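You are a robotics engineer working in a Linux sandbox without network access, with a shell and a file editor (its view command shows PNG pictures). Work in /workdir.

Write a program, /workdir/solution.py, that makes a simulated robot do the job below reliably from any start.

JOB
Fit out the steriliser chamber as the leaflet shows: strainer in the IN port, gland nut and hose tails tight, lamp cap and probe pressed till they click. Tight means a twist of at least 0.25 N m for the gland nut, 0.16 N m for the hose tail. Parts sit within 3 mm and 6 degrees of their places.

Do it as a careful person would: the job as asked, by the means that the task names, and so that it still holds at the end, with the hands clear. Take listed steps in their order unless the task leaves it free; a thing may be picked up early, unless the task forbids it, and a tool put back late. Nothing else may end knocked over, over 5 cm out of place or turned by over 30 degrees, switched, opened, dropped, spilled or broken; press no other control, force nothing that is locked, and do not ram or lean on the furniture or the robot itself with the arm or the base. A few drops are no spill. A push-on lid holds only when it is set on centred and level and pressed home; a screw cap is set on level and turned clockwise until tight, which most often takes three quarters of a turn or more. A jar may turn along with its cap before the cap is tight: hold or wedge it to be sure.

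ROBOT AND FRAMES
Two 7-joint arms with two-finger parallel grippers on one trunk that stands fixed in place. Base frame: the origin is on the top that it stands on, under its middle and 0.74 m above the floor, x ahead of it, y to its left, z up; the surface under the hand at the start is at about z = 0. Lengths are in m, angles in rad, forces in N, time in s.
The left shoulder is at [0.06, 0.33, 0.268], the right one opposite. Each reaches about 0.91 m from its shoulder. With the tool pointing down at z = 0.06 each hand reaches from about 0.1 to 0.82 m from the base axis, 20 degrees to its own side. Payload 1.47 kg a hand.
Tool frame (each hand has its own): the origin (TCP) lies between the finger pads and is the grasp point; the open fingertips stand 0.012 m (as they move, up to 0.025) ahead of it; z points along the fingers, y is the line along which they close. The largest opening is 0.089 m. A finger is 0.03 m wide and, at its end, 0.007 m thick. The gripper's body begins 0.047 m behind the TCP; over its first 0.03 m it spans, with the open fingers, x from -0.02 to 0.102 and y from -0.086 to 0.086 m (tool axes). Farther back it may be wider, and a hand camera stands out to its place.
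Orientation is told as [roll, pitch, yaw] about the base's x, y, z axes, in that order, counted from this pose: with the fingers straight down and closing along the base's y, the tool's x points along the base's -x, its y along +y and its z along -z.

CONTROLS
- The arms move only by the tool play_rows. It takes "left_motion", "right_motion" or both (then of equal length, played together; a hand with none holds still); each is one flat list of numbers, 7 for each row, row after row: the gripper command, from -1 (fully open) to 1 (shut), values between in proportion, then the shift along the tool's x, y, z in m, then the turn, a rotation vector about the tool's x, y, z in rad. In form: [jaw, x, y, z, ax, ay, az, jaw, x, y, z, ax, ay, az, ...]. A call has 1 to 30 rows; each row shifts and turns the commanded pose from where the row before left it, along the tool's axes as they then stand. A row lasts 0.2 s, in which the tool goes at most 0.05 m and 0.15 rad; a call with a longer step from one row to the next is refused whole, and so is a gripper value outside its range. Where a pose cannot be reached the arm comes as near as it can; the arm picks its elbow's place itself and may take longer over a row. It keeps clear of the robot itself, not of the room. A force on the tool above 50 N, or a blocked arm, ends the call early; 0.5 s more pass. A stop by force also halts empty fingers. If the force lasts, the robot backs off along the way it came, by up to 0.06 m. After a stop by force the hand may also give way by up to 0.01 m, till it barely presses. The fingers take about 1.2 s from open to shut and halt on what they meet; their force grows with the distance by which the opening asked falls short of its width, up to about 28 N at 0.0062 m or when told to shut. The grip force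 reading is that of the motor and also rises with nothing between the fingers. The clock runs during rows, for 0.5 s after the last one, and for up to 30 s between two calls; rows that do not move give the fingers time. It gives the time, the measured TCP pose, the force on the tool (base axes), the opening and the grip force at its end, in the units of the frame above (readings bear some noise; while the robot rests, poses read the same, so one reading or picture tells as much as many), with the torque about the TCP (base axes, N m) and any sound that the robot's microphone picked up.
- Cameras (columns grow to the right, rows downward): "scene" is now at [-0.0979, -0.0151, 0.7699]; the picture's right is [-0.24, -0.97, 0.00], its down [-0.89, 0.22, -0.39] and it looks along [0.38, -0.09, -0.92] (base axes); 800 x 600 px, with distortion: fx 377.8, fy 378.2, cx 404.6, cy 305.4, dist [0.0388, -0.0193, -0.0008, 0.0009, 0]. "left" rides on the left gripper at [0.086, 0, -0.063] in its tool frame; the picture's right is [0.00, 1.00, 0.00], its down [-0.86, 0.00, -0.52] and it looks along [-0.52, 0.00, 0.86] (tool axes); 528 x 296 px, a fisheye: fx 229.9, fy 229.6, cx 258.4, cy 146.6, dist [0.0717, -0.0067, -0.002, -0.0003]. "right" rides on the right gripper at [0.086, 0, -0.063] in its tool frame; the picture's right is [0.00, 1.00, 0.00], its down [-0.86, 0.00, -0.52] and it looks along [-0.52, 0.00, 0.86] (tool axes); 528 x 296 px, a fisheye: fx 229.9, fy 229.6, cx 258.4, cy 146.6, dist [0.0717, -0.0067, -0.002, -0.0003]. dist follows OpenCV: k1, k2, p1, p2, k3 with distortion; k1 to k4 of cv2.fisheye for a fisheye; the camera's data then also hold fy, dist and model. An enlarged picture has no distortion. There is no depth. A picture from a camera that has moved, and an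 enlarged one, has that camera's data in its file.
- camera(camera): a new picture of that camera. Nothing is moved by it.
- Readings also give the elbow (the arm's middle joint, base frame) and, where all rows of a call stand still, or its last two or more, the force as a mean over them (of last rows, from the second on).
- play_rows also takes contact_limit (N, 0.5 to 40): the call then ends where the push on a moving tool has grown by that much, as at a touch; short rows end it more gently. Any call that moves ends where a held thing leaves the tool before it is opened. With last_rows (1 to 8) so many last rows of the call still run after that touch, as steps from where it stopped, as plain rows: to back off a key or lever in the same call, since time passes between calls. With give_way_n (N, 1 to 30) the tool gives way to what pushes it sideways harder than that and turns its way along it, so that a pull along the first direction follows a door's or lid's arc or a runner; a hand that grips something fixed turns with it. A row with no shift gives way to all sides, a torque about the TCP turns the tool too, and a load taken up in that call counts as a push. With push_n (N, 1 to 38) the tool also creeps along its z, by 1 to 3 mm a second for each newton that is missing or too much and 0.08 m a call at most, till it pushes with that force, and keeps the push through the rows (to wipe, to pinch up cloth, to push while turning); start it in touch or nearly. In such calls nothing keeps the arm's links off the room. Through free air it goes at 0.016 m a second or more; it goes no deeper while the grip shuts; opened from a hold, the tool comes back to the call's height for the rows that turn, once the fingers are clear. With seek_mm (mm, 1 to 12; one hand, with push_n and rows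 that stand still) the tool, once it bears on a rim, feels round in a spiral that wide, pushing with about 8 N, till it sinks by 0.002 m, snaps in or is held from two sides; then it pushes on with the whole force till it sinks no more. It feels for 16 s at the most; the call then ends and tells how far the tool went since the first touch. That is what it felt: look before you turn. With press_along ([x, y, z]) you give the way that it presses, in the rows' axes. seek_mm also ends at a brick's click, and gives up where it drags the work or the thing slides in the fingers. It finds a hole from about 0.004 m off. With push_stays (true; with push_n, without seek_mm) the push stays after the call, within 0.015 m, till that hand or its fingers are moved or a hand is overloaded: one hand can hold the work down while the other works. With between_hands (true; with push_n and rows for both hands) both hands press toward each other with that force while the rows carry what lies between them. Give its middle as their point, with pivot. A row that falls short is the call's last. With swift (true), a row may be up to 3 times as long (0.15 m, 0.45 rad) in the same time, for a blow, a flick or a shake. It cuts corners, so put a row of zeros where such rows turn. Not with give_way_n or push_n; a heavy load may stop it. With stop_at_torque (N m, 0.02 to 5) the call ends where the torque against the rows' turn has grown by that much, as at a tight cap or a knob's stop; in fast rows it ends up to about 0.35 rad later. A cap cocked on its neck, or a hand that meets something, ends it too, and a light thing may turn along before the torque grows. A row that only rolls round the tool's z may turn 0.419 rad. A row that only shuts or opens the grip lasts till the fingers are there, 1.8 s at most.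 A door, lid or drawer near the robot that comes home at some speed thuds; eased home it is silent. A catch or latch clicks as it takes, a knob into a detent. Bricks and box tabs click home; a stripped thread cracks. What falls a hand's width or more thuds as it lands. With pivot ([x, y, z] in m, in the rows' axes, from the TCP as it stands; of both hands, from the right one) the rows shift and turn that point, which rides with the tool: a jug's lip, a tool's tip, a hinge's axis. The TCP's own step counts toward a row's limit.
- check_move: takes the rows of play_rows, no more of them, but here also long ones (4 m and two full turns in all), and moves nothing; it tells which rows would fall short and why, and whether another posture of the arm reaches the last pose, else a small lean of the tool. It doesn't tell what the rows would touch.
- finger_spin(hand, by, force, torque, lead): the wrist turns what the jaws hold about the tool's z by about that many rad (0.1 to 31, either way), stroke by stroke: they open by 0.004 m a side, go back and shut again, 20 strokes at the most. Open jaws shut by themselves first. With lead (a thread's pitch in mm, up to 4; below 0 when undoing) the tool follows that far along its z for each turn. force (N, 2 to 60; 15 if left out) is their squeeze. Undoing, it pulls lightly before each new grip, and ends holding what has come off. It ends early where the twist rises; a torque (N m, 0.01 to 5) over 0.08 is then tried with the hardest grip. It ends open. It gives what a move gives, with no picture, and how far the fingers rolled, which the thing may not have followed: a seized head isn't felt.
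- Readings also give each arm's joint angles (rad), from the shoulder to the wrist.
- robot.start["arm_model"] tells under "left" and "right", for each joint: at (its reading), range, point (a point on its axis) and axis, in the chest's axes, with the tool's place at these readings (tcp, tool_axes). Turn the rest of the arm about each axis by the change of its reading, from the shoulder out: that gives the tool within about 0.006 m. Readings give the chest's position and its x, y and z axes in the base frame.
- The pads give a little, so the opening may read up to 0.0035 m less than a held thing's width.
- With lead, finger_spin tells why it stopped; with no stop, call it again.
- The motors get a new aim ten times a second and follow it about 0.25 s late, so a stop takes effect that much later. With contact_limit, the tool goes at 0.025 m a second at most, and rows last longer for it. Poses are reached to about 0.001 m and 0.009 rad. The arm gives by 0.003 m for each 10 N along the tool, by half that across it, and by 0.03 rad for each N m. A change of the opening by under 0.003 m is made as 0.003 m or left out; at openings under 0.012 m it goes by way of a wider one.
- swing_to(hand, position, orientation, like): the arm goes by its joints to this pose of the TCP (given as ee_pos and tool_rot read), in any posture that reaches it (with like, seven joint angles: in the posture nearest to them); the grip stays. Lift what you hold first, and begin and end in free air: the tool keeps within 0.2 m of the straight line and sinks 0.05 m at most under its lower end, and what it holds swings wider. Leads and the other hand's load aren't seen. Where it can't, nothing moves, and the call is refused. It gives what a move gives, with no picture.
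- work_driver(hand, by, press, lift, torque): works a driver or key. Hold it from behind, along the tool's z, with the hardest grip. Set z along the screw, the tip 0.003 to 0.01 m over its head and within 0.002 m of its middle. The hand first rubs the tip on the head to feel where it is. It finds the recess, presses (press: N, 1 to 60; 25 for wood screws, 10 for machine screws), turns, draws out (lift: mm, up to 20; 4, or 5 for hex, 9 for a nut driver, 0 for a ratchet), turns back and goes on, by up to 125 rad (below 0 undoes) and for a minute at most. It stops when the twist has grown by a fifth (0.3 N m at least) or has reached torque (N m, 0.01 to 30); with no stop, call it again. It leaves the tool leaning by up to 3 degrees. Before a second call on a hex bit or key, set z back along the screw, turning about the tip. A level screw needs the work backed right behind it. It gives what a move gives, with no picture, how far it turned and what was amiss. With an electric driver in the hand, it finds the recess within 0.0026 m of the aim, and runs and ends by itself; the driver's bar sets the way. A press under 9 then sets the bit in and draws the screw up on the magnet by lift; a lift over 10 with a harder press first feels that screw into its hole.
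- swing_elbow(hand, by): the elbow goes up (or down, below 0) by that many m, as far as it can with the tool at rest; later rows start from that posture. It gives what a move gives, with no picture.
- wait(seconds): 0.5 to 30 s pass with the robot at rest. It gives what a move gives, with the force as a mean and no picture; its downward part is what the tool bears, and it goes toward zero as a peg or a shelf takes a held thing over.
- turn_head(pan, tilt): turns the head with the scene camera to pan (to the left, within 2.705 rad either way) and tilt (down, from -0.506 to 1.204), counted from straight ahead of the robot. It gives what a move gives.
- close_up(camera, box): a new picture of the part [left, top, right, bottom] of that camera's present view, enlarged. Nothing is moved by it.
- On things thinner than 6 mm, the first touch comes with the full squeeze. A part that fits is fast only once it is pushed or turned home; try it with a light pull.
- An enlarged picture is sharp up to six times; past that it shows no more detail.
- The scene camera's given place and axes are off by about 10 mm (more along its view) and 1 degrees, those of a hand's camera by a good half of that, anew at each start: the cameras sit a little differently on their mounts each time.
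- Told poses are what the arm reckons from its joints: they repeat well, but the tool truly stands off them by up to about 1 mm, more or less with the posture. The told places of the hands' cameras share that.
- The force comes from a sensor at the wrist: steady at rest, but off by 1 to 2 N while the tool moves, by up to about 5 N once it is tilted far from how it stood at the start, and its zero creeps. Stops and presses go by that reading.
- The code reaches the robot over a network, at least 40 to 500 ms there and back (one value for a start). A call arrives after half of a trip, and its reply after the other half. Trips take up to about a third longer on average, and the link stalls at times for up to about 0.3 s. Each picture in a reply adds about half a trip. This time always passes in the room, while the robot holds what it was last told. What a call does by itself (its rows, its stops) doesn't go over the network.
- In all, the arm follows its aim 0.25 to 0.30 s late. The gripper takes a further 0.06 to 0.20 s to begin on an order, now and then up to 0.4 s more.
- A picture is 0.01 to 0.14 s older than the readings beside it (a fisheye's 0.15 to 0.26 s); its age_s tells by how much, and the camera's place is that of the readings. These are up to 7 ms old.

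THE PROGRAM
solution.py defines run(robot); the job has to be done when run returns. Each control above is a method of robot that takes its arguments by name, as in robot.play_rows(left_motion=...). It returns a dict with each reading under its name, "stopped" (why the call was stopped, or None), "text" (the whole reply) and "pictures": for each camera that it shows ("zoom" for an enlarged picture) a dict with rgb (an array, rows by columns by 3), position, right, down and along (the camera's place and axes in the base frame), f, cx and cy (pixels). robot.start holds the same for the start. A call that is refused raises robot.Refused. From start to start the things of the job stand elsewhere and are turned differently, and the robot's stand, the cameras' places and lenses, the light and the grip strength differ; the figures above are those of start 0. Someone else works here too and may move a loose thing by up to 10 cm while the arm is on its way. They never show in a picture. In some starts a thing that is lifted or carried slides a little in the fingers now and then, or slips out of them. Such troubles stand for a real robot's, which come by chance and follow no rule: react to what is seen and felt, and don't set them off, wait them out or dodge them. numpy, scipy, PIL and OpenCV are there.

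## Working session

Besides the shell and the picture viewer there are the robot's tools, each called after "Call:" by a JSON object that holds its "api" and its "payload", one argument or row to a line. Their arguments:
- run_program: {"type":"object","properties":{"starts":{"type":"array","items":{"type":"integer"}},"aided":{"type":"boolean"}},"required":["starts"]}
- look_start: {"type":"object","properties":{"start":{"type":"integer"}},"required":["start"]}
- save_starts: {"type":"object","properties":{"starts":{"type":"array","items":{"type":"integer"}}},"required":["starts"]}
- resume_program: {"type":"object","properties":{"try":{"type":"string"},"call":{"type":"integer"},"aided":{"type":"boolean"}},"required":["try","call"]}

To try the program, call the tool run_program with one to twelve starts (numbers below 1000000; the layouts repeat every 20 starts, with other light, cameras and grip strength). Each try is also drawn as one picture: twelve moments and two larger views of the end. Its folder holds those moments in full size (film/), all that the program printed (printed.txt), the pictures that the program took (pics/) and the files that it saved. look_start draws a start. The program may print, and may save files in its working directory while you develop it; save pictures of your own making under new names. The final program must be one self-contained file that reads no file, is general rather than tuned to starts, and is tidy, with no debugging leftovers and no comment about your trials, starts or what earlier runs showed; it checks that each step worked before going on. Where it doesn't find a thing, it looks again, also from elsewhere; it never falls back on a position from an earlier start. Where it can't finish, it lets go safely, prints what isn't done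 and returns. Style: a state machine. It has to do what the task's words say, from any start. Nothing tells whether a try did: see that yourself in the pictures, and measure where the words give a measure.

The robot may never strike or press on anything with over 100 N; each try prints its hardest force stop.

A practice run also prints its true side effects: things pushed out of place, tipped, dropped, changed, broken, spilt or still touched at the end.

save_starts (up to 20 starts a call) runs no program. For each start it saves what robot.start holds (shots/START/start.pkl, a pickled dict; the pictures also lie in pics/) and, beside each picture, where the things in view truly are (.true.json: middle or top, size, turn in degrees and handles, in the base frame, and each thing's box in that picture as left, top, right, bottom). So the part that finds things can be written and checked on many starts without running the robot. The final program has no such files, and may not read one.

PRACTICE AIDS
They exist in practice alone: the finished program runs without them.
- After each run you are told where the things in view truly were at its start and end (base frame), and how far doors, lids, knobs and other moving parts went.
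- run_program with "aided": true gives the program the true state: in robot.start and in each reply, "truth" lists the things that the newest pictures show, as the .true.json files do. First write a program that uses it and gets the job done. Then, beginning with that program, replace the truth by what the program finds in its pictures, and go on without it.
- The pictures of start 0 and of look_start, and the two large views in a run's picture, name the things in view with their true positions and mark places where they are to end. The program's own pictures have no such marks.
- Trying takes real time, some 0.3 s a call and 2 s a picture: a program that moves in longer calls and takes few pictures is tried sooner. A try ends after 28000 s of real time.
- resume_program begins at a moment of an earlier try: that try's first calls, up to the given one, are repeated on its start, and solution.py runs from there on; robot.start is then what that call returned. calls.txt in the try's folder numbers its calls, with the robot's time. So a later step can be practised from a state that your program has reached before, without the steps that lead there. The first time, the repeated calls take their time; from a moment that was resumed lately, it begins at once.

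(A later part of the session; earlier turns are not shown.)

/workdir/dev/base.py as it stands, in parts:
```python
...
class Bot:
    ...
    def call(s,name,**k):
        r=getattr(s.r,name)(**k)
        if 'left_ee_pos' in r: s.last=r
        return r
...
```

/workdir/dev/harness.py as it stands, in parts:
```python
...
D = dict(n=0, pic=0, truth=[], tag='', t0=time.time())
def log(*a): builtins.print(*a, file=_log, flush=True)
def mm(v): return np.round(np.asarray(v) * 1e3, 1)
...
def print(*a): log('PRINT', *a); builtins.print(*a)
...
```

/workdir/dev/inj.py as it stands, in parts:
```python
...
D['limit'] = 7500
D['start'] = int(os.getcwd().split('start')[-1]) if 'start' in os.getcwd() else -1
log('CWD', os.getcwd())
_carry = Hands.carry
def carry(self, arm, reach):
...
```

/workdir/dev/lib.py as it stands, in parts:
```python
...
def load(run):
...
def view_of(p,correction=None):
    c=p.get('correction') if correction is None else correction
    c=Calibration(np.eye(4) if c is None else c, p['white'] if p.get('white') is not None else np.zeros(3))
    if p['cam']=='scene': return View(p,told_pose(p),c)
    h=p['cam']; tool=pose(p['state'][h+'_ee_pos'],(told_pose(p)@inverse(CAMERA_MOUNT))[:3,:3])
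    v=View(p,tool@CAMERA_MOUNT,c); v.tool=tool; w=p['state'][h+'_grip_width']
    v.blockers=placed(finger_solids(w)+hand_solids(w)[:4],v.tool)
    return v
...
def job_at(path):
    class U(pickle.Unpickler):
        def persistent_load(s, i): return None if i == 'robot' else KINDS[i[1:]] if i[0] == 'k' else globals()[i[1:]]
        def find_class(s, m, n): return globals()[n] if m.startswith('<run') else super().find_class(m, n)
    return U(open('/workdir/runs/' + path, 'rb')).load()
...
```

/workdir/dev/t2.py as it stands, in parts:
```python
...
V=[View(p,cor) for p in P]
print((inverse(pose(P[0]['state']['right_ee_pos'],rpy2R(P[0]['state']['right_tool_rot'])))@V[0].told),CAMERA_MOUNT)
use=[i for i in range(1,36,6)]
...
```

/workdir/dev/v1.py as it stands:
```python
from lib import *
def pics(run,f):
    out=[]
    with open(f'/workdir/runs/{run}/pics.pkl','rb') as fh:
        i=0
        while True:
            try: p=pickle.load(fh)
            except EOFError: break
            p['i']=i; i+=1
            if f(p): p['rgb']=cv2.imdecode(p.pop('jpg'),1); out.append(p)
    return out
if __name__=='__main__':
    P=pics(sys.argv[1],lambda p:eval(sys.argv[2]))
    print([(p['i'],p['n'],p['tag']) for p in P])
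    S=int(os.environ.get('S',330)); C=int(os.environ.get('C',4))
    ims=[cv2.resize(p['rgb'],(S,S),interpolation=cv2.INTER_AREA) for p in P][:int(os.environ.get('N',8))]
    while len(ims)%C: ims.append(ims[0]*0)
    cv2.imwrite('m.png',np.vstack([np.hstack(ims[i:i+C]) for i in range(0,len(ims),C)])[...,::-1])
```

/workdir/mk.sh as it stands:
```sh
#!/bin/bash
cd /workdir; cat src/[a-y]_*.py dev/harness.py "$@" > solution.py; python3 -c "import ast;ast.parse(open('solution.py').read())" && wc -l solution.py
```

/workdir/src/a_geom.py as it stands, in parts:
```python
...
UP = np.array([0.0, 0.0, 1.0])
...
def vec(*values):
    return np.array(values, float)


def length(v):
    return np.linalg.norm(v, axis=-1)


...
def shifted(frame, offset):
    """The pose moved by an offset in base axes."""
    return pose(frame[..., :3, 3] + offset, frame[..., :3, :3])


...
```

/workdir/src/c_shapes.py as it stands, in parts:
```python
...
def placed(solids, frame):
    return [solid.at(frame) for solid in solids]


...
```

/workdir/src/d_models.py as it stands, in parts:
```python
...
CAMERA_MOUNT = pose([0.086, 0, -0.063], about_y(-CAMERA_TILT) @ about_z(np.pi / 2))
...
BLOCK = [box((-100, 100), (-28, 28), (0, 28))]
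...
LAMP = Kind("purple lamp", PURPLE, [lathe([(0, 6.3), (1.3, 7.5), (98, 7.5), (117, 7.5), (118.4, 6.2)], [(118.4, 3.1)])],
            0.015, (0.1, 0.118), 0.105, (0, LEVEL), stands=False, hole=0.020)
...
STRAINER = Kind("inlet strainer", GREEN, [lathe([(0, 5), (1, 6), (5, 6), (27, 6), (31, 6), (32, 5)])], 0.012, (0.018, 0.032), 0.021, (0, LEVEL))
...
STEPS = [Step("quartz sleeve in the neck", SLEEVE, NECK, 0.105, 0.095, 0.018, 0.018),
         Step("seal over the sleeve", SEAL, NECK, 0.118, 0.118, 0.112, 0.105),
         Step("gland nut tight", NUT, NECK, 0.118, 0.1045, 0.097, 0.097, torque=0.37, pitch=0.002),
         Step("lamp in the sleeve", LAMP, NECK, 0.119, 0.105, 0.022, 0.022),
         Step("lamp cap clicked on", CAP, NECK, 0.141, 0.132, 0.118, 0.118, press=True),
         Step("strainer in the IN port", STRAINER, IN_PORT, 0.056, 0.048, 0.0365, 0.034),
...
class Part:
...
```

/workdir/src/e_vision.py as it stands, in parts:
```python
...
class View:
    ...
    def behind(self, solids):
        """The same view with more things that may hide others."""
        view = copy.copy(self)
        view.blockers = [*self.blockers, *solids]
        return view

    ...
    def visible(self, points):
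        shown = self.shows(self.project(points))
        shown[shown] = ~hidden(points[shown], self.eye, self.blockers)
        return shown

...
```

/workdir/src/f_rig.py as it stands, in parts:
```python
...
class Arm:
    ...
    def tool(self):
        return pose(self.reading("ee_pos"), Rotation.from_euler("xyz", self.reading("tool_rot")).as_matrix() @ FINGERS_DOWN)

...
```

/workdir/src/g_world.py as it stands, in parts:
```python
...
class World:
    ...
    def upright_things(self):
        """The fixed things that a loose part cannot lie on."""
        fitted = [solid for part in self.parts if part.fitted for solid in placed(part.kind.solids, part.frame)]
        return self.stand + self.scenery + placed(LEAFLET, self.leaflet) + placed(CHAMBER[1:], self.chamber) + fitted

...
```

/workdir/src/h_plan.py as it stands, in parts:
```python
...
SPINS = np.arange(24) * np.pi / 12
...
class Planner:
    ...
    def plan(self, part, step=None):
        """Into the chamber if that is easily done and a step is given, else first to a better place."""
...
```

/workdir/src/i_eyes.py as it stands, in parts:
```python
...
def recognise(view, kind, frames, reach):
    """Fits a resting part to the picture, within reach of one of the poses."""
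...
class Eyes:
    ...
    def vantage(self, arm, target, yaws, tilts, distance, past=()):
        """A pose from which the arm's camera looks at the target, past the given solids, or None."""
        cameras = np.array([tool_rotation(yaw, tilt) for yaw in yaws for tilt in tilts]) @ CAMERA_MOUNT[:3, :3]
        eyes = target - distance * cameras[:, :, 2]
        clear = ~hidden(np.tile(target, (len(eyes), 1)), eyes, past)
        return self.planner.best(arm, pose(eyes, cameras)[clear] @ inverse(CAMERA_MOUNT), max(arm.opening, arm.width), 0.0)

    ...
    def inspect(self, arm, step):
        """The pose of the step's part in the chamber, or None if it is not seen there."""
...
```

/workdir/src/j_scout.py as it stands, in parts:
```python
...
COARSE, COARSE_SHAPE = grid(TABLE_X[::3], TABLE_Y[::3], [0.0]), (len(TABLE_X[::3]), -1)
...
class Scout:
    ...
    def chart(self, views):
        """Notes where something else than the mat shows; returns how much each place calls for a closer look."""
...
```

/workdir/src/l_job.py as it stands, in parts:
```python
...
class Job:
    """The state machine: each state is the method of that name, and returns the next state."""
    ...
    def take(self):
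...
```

```bash
cd /workdir && python3 - <<'E'
import pickle
d={}
for s in range(20):
    r=pickle.load(open(f'shots/{s}/start.pkl','rb')); d[s]=[float(x) for x in [*r['left_ee_pos'],*r['right_ee_pos']]]
s=open('dev/inj.py').read()
s=s.replace("D['start'] = int(os.getcwd().split('start')[-1]) if 'start' in os.getcwd() else -1\nlog('CWD', os.getcwd())\n",
f"STARTS = {d}\ndef run(robot):\n    now = vec(*robot.start['left_ee_pos'], *robot.start['right_ee_pos'])\n    D['start'] = min(STARTS, key=lambda s: length(now - STARTS[s])); log('START', D['start'])\n    Job(robot).run()\n")
open('dev/inj.py','w').write(s)
import numpy as np
a=np.array(list(d.values())); print(np.sort(np.linalg.norm(a[:,None]-a,axis=2),axis=1)[:,1].min())
E
./mk.sh dev/inj.py; cd dev; cat > t8.py <<'E'
from v1 import *
# offline smoke test of search code paths
job=job_at('031_start7/cp_330_choose.pkl'); w=job.world; w.dropped={STRAINER:vec(.33,.02,.1)}
spot=vec(.348,-.003,.017)
for a in w.rig.arms:
    r=job.eyes.vantage(a,spot,SPINS[::2],[-.3],.32,w.upright_things()); print(r and mm((r.tool@CAMERA_MOUNT)[:3,3]))
P=pics('031_start7',lambda p:47<=p['i']<59); views=[view_of(p).behind(w.upright_things()) for p in P]
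calling=job.scout.chart(views)
for i in range(5):
    spot = COARSE[(ndimage.gaussian_filter(calling.reshape(COARSE_SHAPE), 4).ravel() * calling ** 0.5).argmax()]; print(mm(spot))
    view=views[0] if i else None; apart = length((COARSE - spot)[:, :2])
    calling[(apart < 0.03) | (apart < 0.1) & (view.visible(COARSE + UP * 0.015) if view else True)] *= 0.005
p=job.planner.plan(job.part,job.step); print(p and (p.cost,p.shove,p.arm.hand,p.take.tool[:3,:3].round(2),mm(p.take.tool[:3,3])))
for run in ('031_start19','031_start4'):
  for p in pics(run,lambda p:'inspect' in p['tag'] or p['tag']=='lamp:approach>locate'):
    from types import SimpleNamespace as NS
    v=view_of(p); parts=[Part(KINDS[q[0]],q[1],q[2]) for q in p['parts']]
    idx=next(i for i,q in enumerate(parts) if not q.fitted)
    if 'locate' in p['tag']:
        v=v.behind(placed(BLOCK,p['block'])); F=parts[3].frame
        print('loc',round(recognise(v,LAMP,[F],.018).score,2),'neg',round(recognise(v,LAMP,[shifted(F,(p['block'][:3,3]-F[:3,3])*[2,2,0])],.004).score,2)); continue
    eyes=Eyes(NS(parts=parts),None); arm=NS(chamber=p['chamber'],look=lambda *a:v); out=[]
    for j in (idx,idx+1):
        if j>8 or STEPS[j].place!=STEPS[idx].place: continue
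        parts[idx].fitted=j>idx; f=eyes.inspect(arm,STEPS[j])
        out.append(f"{STEPS[j].kind.name[-6:]} {D['share']:.2f} {D['tint']:.2f} "+(f"dz {1e3*(f[2,3]-STEPS[j].home):.1f}" if f is not None else 'NONE'))
    print(' NEG '.join(out))
E
python3 t8.py
```

```text
0.027294688127912373
2548 solution.py
[348.  235.9 229.9]
[ 348.  -241.9  229.9]
[306.  -3.   0.]
[ 351. -102.    0.]
[ 297. -120.    0.]
[396. -75.   0.]
[ 315. -147.    0.]
(np.float64(1.7733607618852965), array([-0.0181,  0.0676,  0.    ]), 'left', array([[-0.23, -0.87, -0.45],
       [-0.39,  0.5 , -0.77],
       [ 0.89,  0.  , -0.45]]), array([361.7, -17.5,  41.4]))
sleeve 0.59 0.87 dz 0.7 NEG e seal 0.32 0.00 NONE
e seal 0.72 0.94 dz 8.1 NEG nd nut 0.18 0.00 NONE
e seal 0.67 1.00 dz 7.6 NEG nd nut 0.21 0.00 NONE
e seal 0.72 0.83 dz 4.5 NEG nd nut 0.23 0.00 NONE
e seal 0.70 0.69 dz -0.5 NEG nd nut 0.26 0.00 NONE
nd nut 0.65 0.19 dz 0.9 NEG e lamp 0.13 0.01 NONE
loc 0.69 neg 0.19
loc 0.68 neg 0.04
loc 0.7 neg 0.1
e lamp 0.69 0.09 dz -0.0 NEG mp cap 0.12 0.00 NONE
e lamp 0.76 0.12 dz -0.6 NEG mp cap 0.17 0.21 NONE
e lamp 0.69 0.18 dz 0.5 NEG mp cap 0.16 0.16 NONE
sleeve 0.49 0.97 dz 0.7 NEG e seal 0.32 0.00 NONE
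e seal 0.59 0.92 dz 7.4 NEG nd nut 0.14 0.00 NONE
e seal 0.59 0.67 dz -0.6 NEG nd nut 0.19 0.00 NONE
nd nut 0.48 1.00 dz -0.5 NEG e lamp 0.06 0.00 NONE
loc 0.69 neg 0.03
e lamp 0.63 0.06 dz 1.1 NEG mp cap 0.05 0.00 NONE
mp cap 0.58 0.63 dz 1.4
mp cap 0.57 0.60 dz 0.5
rainer 0.65 0.91 dz -2.3 NEG e tail 0.08 0.01 NONE
e tail 0.45 0.86 dz -2.1
e tail 0.52 0.86 dz -0.9
 probe 0.71 0.85 dz 11.8
 probe 0.00 0.00 NONE
 probe 0.78 0.94 dz -0.6
```

```bash
cd /workdir && ls && wc -l src/*.py solution.py && cat mk.sh && cat dev/inj.py && cat dev/harness.py && python -c "import ast;ast.parse(open('solution.py').read())" && free -m
```

```text
dev
last.sh
lg.sh
lg2.sh
mk.sh
pics
runs
shots
solution.py
src
st.sh
start0
    83 src/a_geom.py
    58 src/b_kin.py
   150 src/c_shapes.py
   209 src/d_models.py
   226 src/e_vision.py
   203 src/f_rig.py
   202 src/g_world.py
   294 src/h_plan.py
   249 src/i_eyes.py
   197 src/j_scout.py
   318 src/k_hands.py
   222 src/l_job.py
  2548 solution.py
  4959 total
#!/bin/bash
cd /workdir; cat src/[a-y]_*.py dev/harness.py "$@" > solution.py; python3 -c "import ast;ast.parse(open('solution.py').read())" && wc -l solution.py

INJECT = {5: [0, 8], 6: [1, 6], 8: [2, 5], 11: [3, 7], 12: [4, 5], 14: [1, 4, 8], 15: [2, 6], 16: [0, 3]}
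D['limit'] = 7500
STARTS = {0: [0.3622, 0.1498, 0.36, 0.3654, -0.1412, 0.3273], 1: [0.3583, 0.1584, 0.3432, 0.3693, -0.1307, 0.3025], 2: [0.4183, 0.1983, 0.3106, 0.3828, -0.0828, 0.356], 3: [0.3503, 0.1751, 0.387, 0.3702, -0.1272, 0.3781], 4: [0.3829, 0.0824, 0.3886, 0.3792, -0.2661, 0.3159], 5: [0.3875, 0.0576, 0.3259, 0.1286, -0.725, 0.3253], 6: [0.3385, 0.1965, 0.3597, 0.3753, -0.1127, 0.3387], 7: [0.3717, 0.1226, 0.3084, 0.3596, -0.1551, 0.3559], 8: [0.3719, 0.1221, 0.3242, 0.3546, -0.1659, 0.3792], 9: [0.3198, 0.0271, 0.3724, 0.243, -0.6857, 0.2844], 10: [0.3601, 0.3749, 0.3182, 0.3902, 0.0317, 0.3108], 11: [0.3253, 0.2181, 0.3664, 0.3844, -0.0792, 0.2961], 12: [0.3902, 0.0326, 0.2984, 0.3524, -0.2992, 0.3547], 13: [0.3499, 0.1756, 0.3251, 0.3742, -0.1147, 0.353], 14: [0.5043, 0.3956, 0.3055, 0.3845, -0.0735, 0.2828], 15: [0.3188, 0.2274, 0.3851, 0.3839, -0.0781, 0.3703], 16: [0.3918, 0.2464, 0.3602, 0.3846, -0.0732, 0.3734], 17: [0.3828, 0.0825, 0.3859, 0.3794, -0.2643, 0.2888], 18: [0.3523, 0.3001, 0.3316, 0.379, -0.0992, 0.3136], 19: [0.3191, -0.0292, 0.3709, 0.4354, -0.4769, 0.3051]}
def run(robot):
    now = vec(*robot.start['left_ee_pos'], *robot.start['right_ee_pos'])
    D['start'] = min(STARTS, key=lambda s: length(now - STARTS[s])); log('START', D['start'])
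    Job(robot).run()
_carry = Hands.carry
def carry(self, arm, reach):
    job = D['job']; todo = INJECT.get(D['start'], [])
    if job.index in todo and job.moving is job.part and job.plan.target.fits and reach is job.plan.put:
        todo.remove(job.index)
        rng = np.random.default_rng(D['start'] * 10 + job.index)
        self.world.travel(arm, reach.above, reach.joints)
        for _ in range(30):
            way = (job.plan.take.tool - reach.above)[:3, 3] * [1, 1, 0]
            tool = shifted(reach.above, unit(way) * rng.uniform(0.04, 0.12) + vec(*rng.normal(0, 0.015, 2), 0.015))
            r = self.planner.best(arm, tool[None], arm.opening + 0.03, 0.0, arm.part)
            if r and nearest(apply(tool, load_cloud(arm.part.kind, arm.hold))[None], self.world.things(arm.part))[0] > 0.004: break
        try: self.world.travel(arm, r.tool, r.joints)
        except Exception as e: log('INJECT travel', e)
        log('INJECT', arm.part.kind.name, mm((arm.tool @ arm.hold)[:3, 3]))
        old = arm.opening; arm.grip(old + 0.025); arm.grip(old)
    return _carry(self, arm, reach)
Hands.carry = carry


# ================================================================ DEV HARNESS
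import resource, os, sys, time, pickle, builtins, traceback, json as _json
np.set_printoptions(precision=4, suppress=True, linewidth=200)
exec(open('/workdir/dev/truthw.py').read(), globals())
_log = open('log.txt', 'w'); _pics = open('pics.pkl', 'wb')
D = dict(n=0, pic=0, truth=[], tag='', t0=time.time())
def log(*a): builtins.print(*a, file=_log, flush=True)
def mm(v): return np.round(np.asarray(v) * 1e3, 1)
_call = Rig.call
def call(self, control, **k):
    if not D.get('began'): D['began'] = D['t0'] = time.time()
    if time.time() - D['t0'] > D.get('limit', 6000) and self.deadline < np.inf: self.deadline = 0
    if time.time() - D['t0'] > D.get('limit', 6000) + 400: raise SystemError('real time')
    try: r = _call(self, control, **k)
    except Exception as e:
        log('  #', D['n'], control, 'REFUSED', e); raise
    D['n'] += 1
    if 'heard' in r['text']: log('HEARD', repr(r.get('heard')), self.clicks)
    if r.get('truth') and control in ('camera', 'close_up'): D['truth'] = r['truth']
    h = k.get('hand') or ('left' if 'left_motion' in k else 'right' if 'right_motion' in k else None)
    extra = [l for l in r['text'].split('\n') if not l.startswith(('left_', 'right_', 'chest', 'head', 'time'))]
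    extra = ' | '.join(extra).replace("; the commanded pose now lies on the row's line, as far along as the tool got", '').replace('the force on the tool changed by as much as was asked', 'TOUCH')
    opts = {a: b for a, b in k.items() if not a.endswith('motion') and a not in ('hand', 'position', 'orientation', 'like')}
    if h and control != 'check_move':
        rows = np.reshape(k.get(h + '_motion', []), (-1, 7))
        log('  #', D['n'], r.get('time'), control[:5], h[0], (len(rows), mm(rows[:, 1:4].sum(0)).tolist(), rows[:, 4:].sum(0).round(2).tolist()) if len(rows) else '', opts or '',
            'p', mm(r[h + '_ee_pos']).tolist(), r[h + '_tool_rot'], 'F', r[h + '_contact_force'], 'T', r[h + '_wrist_torque'], 'w', r[h + '_grip_width'], r[h + '_finger_force'], extra)
    elif control not in ('wait', 'close_up', 'camera'): log('  #', D['n'], control, opts or '', extra[:200])
    if control in ('camera', 'close_up'):
        p = dict(next(iter(r['pictures'].values()))); p['jpg'] = cv2.imencode('.png', p.pop('rgb'))[1]
        arm = {a.hand: a for a in self.arms}.get(k['camera'])
        w = D.get('world')
        p.update(cam=k['camera'], tag=D['tag'] + ':' + '>'.join(f.name for f in traceback.extract_stack()[-6:-2] if f.name not in('look','picture','wrapped')), truth=r.get('truth'), n=D['n'],
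                 state={a: b for a, b in self.readings.items() if a not in ('pictures', 'text', 'truth', 'arm_model')},
                 correction=(arm or self).calibration.correction, white=(arm or self).calibration.white, chamber=arm and arm.chamber, hold=arm and arm.part and arm.hold, held=arm and arm.part and arm.part.kind.name,
                 parts=w and [(q.kind.name, q.frame, q.fitted) for q in w.parts], block=w and w.block)
        pickle.dump(p, _pics); _pics.flush(); log('  # pic', D['pic'], 'call', D['n'], p['tag']); D['pic'] += 1
    return r
Rig.call = call
def traced(cls, name, after=None):
    f = getattr(cls, name)
    def wrapped(*a, **k):
        t = time.process_time(); out = f(*a, **k)
        if after: after(out, *a, **k)
        return out
    setattr(cls, name, wrapped)
def true_of(part):
    c = [t for t in D['truth'] if t['name'] == part.kind.name]
    return min(c, key=lambda t: length(vec(*t['centre']) - part.middle)) if c else None
_rec = recognise
def recognise(*a):
    s = _rec(*a); D['last'] = s.score; return s
def tinfo(t): return t and (t['tilt'], t['foot_top_z'])
def _loc(out, eyes, arm, part, *a, **k):
    t = true_of(part)
    log('LOCATE', part.kind.name, out, round(D['last'], 2), mm(part.middle), 'err', t and mm(part.middle - t['centre']), tinfo(t), np.degrees(attitude(part.frame)).round())
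traced(Eyes, 'locate', _loc)
traced(Eyes, 'calibrate', lambda out, eyes, arm: log('CAL', arm.hand, round(out, 2), mm(arm.calibration.correction[:3, 3]), rotvec_of(arm.calibration.correction[:3, :3]), mm(arm.chamber[:3, 3]), round(yaw_of(arm.chamber), 4), arm.calibration.white.round(2)))
def _meas(out, eyes, arm, step):
    f = arm.tool @ arm.hold; t = true_of(Part(arm.part.kind, f))
    log('MEASURE', step.kind.name, round(D['share'], 2), 'mouth-nom', mm(out - apply(arm.chamber, vec(*step.place, step.entry)[None])[0]), 'foot-mouth', mm(f[:3, 3] - out), 'axis', f[:2, 2].round(3),
        'est-true', t and (mm(Part(arm.part.kind, f).middle - t['centre']), t['tilt']))
traced(Eyes, 'measure', _meas)
def _insp(out, eyes, arm, step):
    t = true_of(Part(step.kind, seat_of(step, arm.chamber)))
    log('INSPECT', step.kind.name, round(D['share'], 2), round(D['tint'], 2), out is not None and (mm((out - seat_of(step, arm.chamber))[:3, 3]), np.degrees(attitude(out)).round()), 'true', t and (t['centre'], round(1e3 * (t['centre'][2] - step.kind.height / 2 - step.home), 1), t['tilt']))
traced(Eyes, 'inspect', _insp)
traced(Hands, 'screw', lambda *a: log('SCREWED', a[3].name, np.round(D['turned'], 2)))
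for _n in ('click_home', 'nudge_down'): traced(Hands, _n, lambda *a: log('PRESSED', a[0], a[3].name, mm(D['pressed'][0]), D['pressed'][1]))
traced(Hands, 'ease_on', lambda *a: log('EASED', mm(D['pressed'][0])))
traced(Hands, 'insert', lambda out, h, arm, step, deep: log('INSERTED', step.name, mm((arm.tool @ arm.hold)[:3, 3] - out * [1, 1, 0])))
traced(Planner, 'plan', lambda p, planner, part, step=None: log('PLAN', part.kind.name, *(('SHOVE', p.arm.hand, mm(p.shove), mm(p.take.tool[:3, 3]), p.take.tool[:3, 2].round(2)) if p and p.shove is not None else (p.arm.hand, 'tilt', round(math.atan2(p.grasp[2, 0], -p.grasp[2, 2]), 2), 'cost', round(p.cost, 1), 'fits', p.target.fits, 'take', mm(p.take.tool[:3, 3]), 'put', mm(p.put.tool[:3, 3])) if p else ['NONE'])))
_assign = Scout.assign
def assign(sightings, parts):
    c = _assign(sightings, parts); D['chosen'] = c
    log('ASSIGN', ' '.join(f"{p.kind.name.split()[-1]}:" + (f"{c[p].score:.2f}@{c[p].middle[0]*1e3:.0f},{c[p].middle[1]*1e3:.0f}" if p in c else '--') for p in parts)); return c
Scout.assign = staticmethod(assign)
traced(Scout, 'find_boxes', lambda o, s, v: log('BOXES', s.world.block is not None and (mm(s.world.block[:2, 3]), round(math.degrees(yaw_of(s.world.block)))), [mm(b.frame[:2, 3]) for b in s.world.scenery], 'leaflet', mm(s.world.leaflet[:2, 3]), 'chamber', mm(s.world.chamber[:2, 3])))
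def print(*a): log('PRINT', *a); builtins.print(*a)
def _state(name):
    f = getattr(Job, name)
    def wrapped(job):
        D['world'] = job.world; D['job'] = job; D['tag'] = name if job.index is None else job.part.kind.name.split()[-1]
        if name in ('choose', 'check', 'screw', 'press', 'insert', 'find_parts', 'take'): checkpoint(job, name)
        log('STATE', name, D['tag'], 'call', D['n'], 'time', job.rig.readings.get('time'), 'real', round(time.time() - D['t0']), 'cpu', round(time.process_time()), 'MB', resource.getrusage(0).ru_maxrss // 1024)
        return f(job)
    setattr(Job, name, wrapped)
for _s in State:
    if _s is not State.DONE: _state(_s.name.lower())
class _P(pickle.Pickler):
    def persistent_id(s, o):
        if o is D['job'].rig.robot: return 'robot'
        if isinstance(o, Kind): return 'k' + o.name
        if isinstance(o, type) and globals().get(o.__name__) is o: return 'c' + o.__name__
class _U(pickle.Unpickler):
    def persistent_load(s, i): return s.robot if i == 'robot' else KINDS[i[1:]] if i[0] == 'k' else globals()[i[1:]]
def checkpoint(job, name):
    rig = job.rig; keep = rig.readings, rig.overview, [a.lens for a in rig.arms]
    small = lambda p: p and {**p, 'rgb': np.broadcast_to(np.uint8(0), p['rgb'].shape).shape}
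    rig.readings = {k: v for k, v in rig.readings.items() if k not in ('pictures', 'truth')}; rig.overview = small(rig.overview)
    for a in rig.arms: a.lens = small(a.lens)
    with open(f'cp_{D["n"]}_{name}.pkl', 'wb') as f: _P(f).dump(job)
    rig.readings, rig.overview = keep[:2]
    for a, l in zip(rig.arms, keep[2]): a.lens = l
def restore(robot, path):
    u = _U(open(path, 'rb')); u.robot = robot; job = u.load(); D['n'] = int(path.split('cp_')[1].split('_')[0])
    for p in [job.rig.overview] + [a.lens for a in job.rig.arms]: p['rgb'] = np.zeros(p['rgb'], np.uint8)
    job.rig.__dict__.setdefault('deadline', 3000.); job.rig.settled = False; D['job'] = job; D['world'] = job.world
    return job
               total        used        free      shared  buff/cache   available
Mem:            3984         340        3282          13         587        3644
Swap:              0           0           0
```

```bash
cd /workdir && cat src/l_job.py
```

```text
# ---------------------------------------------------------------- the job

class State(enum.Enum):
    LOOK_ROUND = enum.auto()
    CALIBRATE = enum.auto()
    FIND_PARTS = enum.auto()
    CHOOSE = enum.auto()
    TAKE = enum.auto()
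    SHOVE = enum.auto()
    SET_DOWN = enum.auto()
    INSERT = enum.auto()
    SCREW = enum.auto()
    PRESS = enum.auto()
    CHECK = enum.auto()
    RECOVER = enum.auto()
    LEAVE = enum.auto()
    DONE = enum.auto()


class Job:
    """The state machine: each state is the method of that name, and returns the next state."""

    PATIENCE = 14       # setbacks and new plans for one step of the leaflet

    def __init__(self, robot):
        self.rig = Rig(robot)
        self.world = World(self.rig)
        self.planner = Planner(self.world)
        self.eyes = Eyes(self.world, self.planner)
        self.scout = Scout(self.world, self.eyes)
        self.hands = Hands(self.world, self.planner, self.eyes)
        self.calibrated = False
        self.crowded = None     # parts to be moved away before the chamber is built up beside them
        self.plan = None        # how the part in work is to be moved
        self.moving = None      # that part
        self.arm = None         # the arm that did the latest work
        self.place = None       # where the part of this step went in, once it is in the chamber
        self.finished = False   # whether it has since been tightened or has clicked
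        self.tries = 0

    @property
    def index(self):
        return next((i for i, part in enumerate(self.world.parts) if not part.fitted), None)

    @property
    def step(self):
        return STEPS[self.index]

    @property
    def part(self):
        return self.world.parts[self.index]

    def run(self, state=State.LOOK_ROUND):
        while state is not State.DONE:
            try:
                state = getattr(self, state.name.lower())()
            except (Setback, self.rig.robot.Refused, ValueError) as setback:
                print(f"{state.name}: {setback}")
                self.learn_from(state, setback)
                self.tries += 1
                state = State.RECOVER
            except OutOfTime:
                print(f"{state.name}: the time is up")
                state = State.LEAVE
            if self.tries > self.PATIENCE and state is not State.DONE:
                state = State.LEAVE

    def learn_from(self, state, setback):
        """Makes the planner shy of the pose at which something went wrong."""
        reach = {State.TAKE: "take", State.SHOVE: "take", State.SET_DOWN: "put", State.INSERT: "put"}.get(state)
        if reach:
            cost = 20 if isinstance(setback, Unreachable) else 0.7
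            self.planner.shunned.append((self.plan.arm, getattr(self.plan, reach).tool, cost))
        elif state in (State.SCREW, State.PRESS) and isinstance(setback, Unreachable):
            self.arm = self.rig.other(self.arm)

    def look_round(self):
        self.scout.look_round()
        return State.CALIBRATE

    def calibrate(self):
        for arm in self.rig.arms:
            self.eyes.calibrate(arm)
            self.world.park(arm)
        self.scout.calibrate()
        self.calibrated = True
        return State.FIND_PARTS

    def find_parts(self):
        if self.scout.find_parts(self.part):
            return State.CHOOSE
        self.tries += 3
        if self.part.kind in self.world.dropped:
            self.place = seat_of(self.step, self.arm.chamber)[:3, 3]    # it may be in the chamber after all
        raise Setback(f"the {self.part.kind.name} is not to be found")

    def choose(self):
        if self.index is None:
            return State.LEAVE
        if self.part.frame is None:
            return State.FIND_PARTS
        if self.crowded is None:
            self.crowded = [part for part in self.world.parts[self.index + 1:]
                            if part.frame is not None and not part.in_block and self.planner.hemmed_in(part)]
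        self.plan = None
        while self.crowded and not self.plan:
            self.moving = self.crowded[-1]
            if self.moving.frame is not None and not self.moving.moves and self.tries < 6:
                self.plan = self.planner.plan(self.moving)
            if not self.plan:
                self.crowded.pop()
        if not self.plan:
            self.moving, self.plan = self.part, self.planner.plan(self.part, self.step)
        if not self.plan:
            self.tries += 2
            self.planner.shunned.clear()
            raise Setback(f"there is no way to take the {self.part.kind.name}")
        self.arm = self.plan.arm
        return State.TAKE

    def take(self):
        if not self.hands.approach(self.moving, self.plan):
            self.tries += 1
            return State.CHOOSE
        if self.plan.shove is not None:
            return State.SHOVE
        self.hands.take(self.moving, self.plan)
        return State.INSERT if self.plan.target.fits else State.SET_DOWN

    def shove(self):
        self.tries += 1
        self.hands.shove(self.moving, self.plan)
        return State.CHOOSE

    def set_down(self):
        self.hands.carry(self.arm, self.plan.put)
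        self.hands.set_down(self.arm, self.plan.put)
        self.tries += self.moving.moves > 2
        return State.CHOOSE

    def insert(self):
        clicks = self.rig.clicks
        self.hands.carry(self.arm, self.plan.put)
        self.place = self.hands.insert(self.arm, self.step, self.plan.target.frames[0, 2, 3])
        self.finished = self.step.press and self.rig.clicks > clicks
        if self.step.torque:
            return State.SCREW
        self.hands.let_go(self.arm)
        return State.CHECK

    def screw(self):
        if not self.arm.part:
            self.hands.grip_in_place(self.arm, self.part)
        self.hands.screw(self.arm, self.step, self.part, self.place)
        self.finished = True
        return State.CHECK

    def press(self):
        self.tries += 2
        if self.step.press:
            self.finished = self.hands.click_home(self.arm, self.step, self.part)
        elif self.step.kind is SEAL:
            self.hands.ease_on(self.arm, self.step, self.part)
        else:
            self.hands.nudge_down(self.arm, self.step, self.part)
        return State.CHECK

    def check(self):
        step, part = self.step, self.part
        self.world.park(self.rig.other(self.arm))
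        part.frame = self.eyes.inspect_round(self.arm, step)
        if part.frame is None:
            self.place = None
            self.world.dropped[part.kind] = seat_of(step, self.world.chamber)[:3, 3]
            raise Setback(f"the {part.kind.name} is not in its place")
        seated = part.frame[2, 3] < step.home + 0.0025 and attitude(part.frame)[0] < 0.1
        if step.torque and not (self.finished and seated):
            self.tries += 4 * self.finished
            return State.SCREW
        if not self.finished and (step.press or not seated):
            return State.PRESS
        part.fitted, part.frame = True, seat_of(step, self.world.chamber)
        self.world.dropped.pop(part.kind, None)
        self.place, self.finished, self.tries = None, False, 0
        return State.CHOOSE

    def recover(self):
        self.free_the_hands()
        if not self.calibrated:
            return State.LOOK_ROUND
        return State.FIND_PARTS if self.place is None else State.CHECK

    def free_the_hands(self):
        """Leaves what is held where it is safe, and draws the fingers up and away."""
        for arm in self.rig.arms:
            if arm.part and not arm.holding:
                self.world.dropped[arm.part.kind] = arm.tool[:3, 3]
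                arm.part.frame = arm.part = None
            if arm.part and self.place is None:
                self.hands.put_back(arm, self.plan)
            if arm.part:
                self.hands.let_go(arm)
            if arm.tool[2, 3] < 0.2:
                arm.grip(max(arm.opening, arm.width + 0.008))
                feel_to(arm, shifted(arm.aim, UP * 0.06), 10, 0.005)

    def leave(self):
        self.rig.deadline = np.inf
        for action in (self.free_the_hands, self.scout.clear_the_view):
            try:
                action()
            except (Setback, self.rig.robot.Refused) as setback:
                print(f"LEAVE: {setback}")
        undone = [step.name for step, part in zip(STEPS, self.world.parts) if not part.fitted]
        print("Not done: " + "; ".join(undone) if undone else "The chamber is fitted out.")
        return State.DONE


def run(robot):
    Job(robot).run()
```

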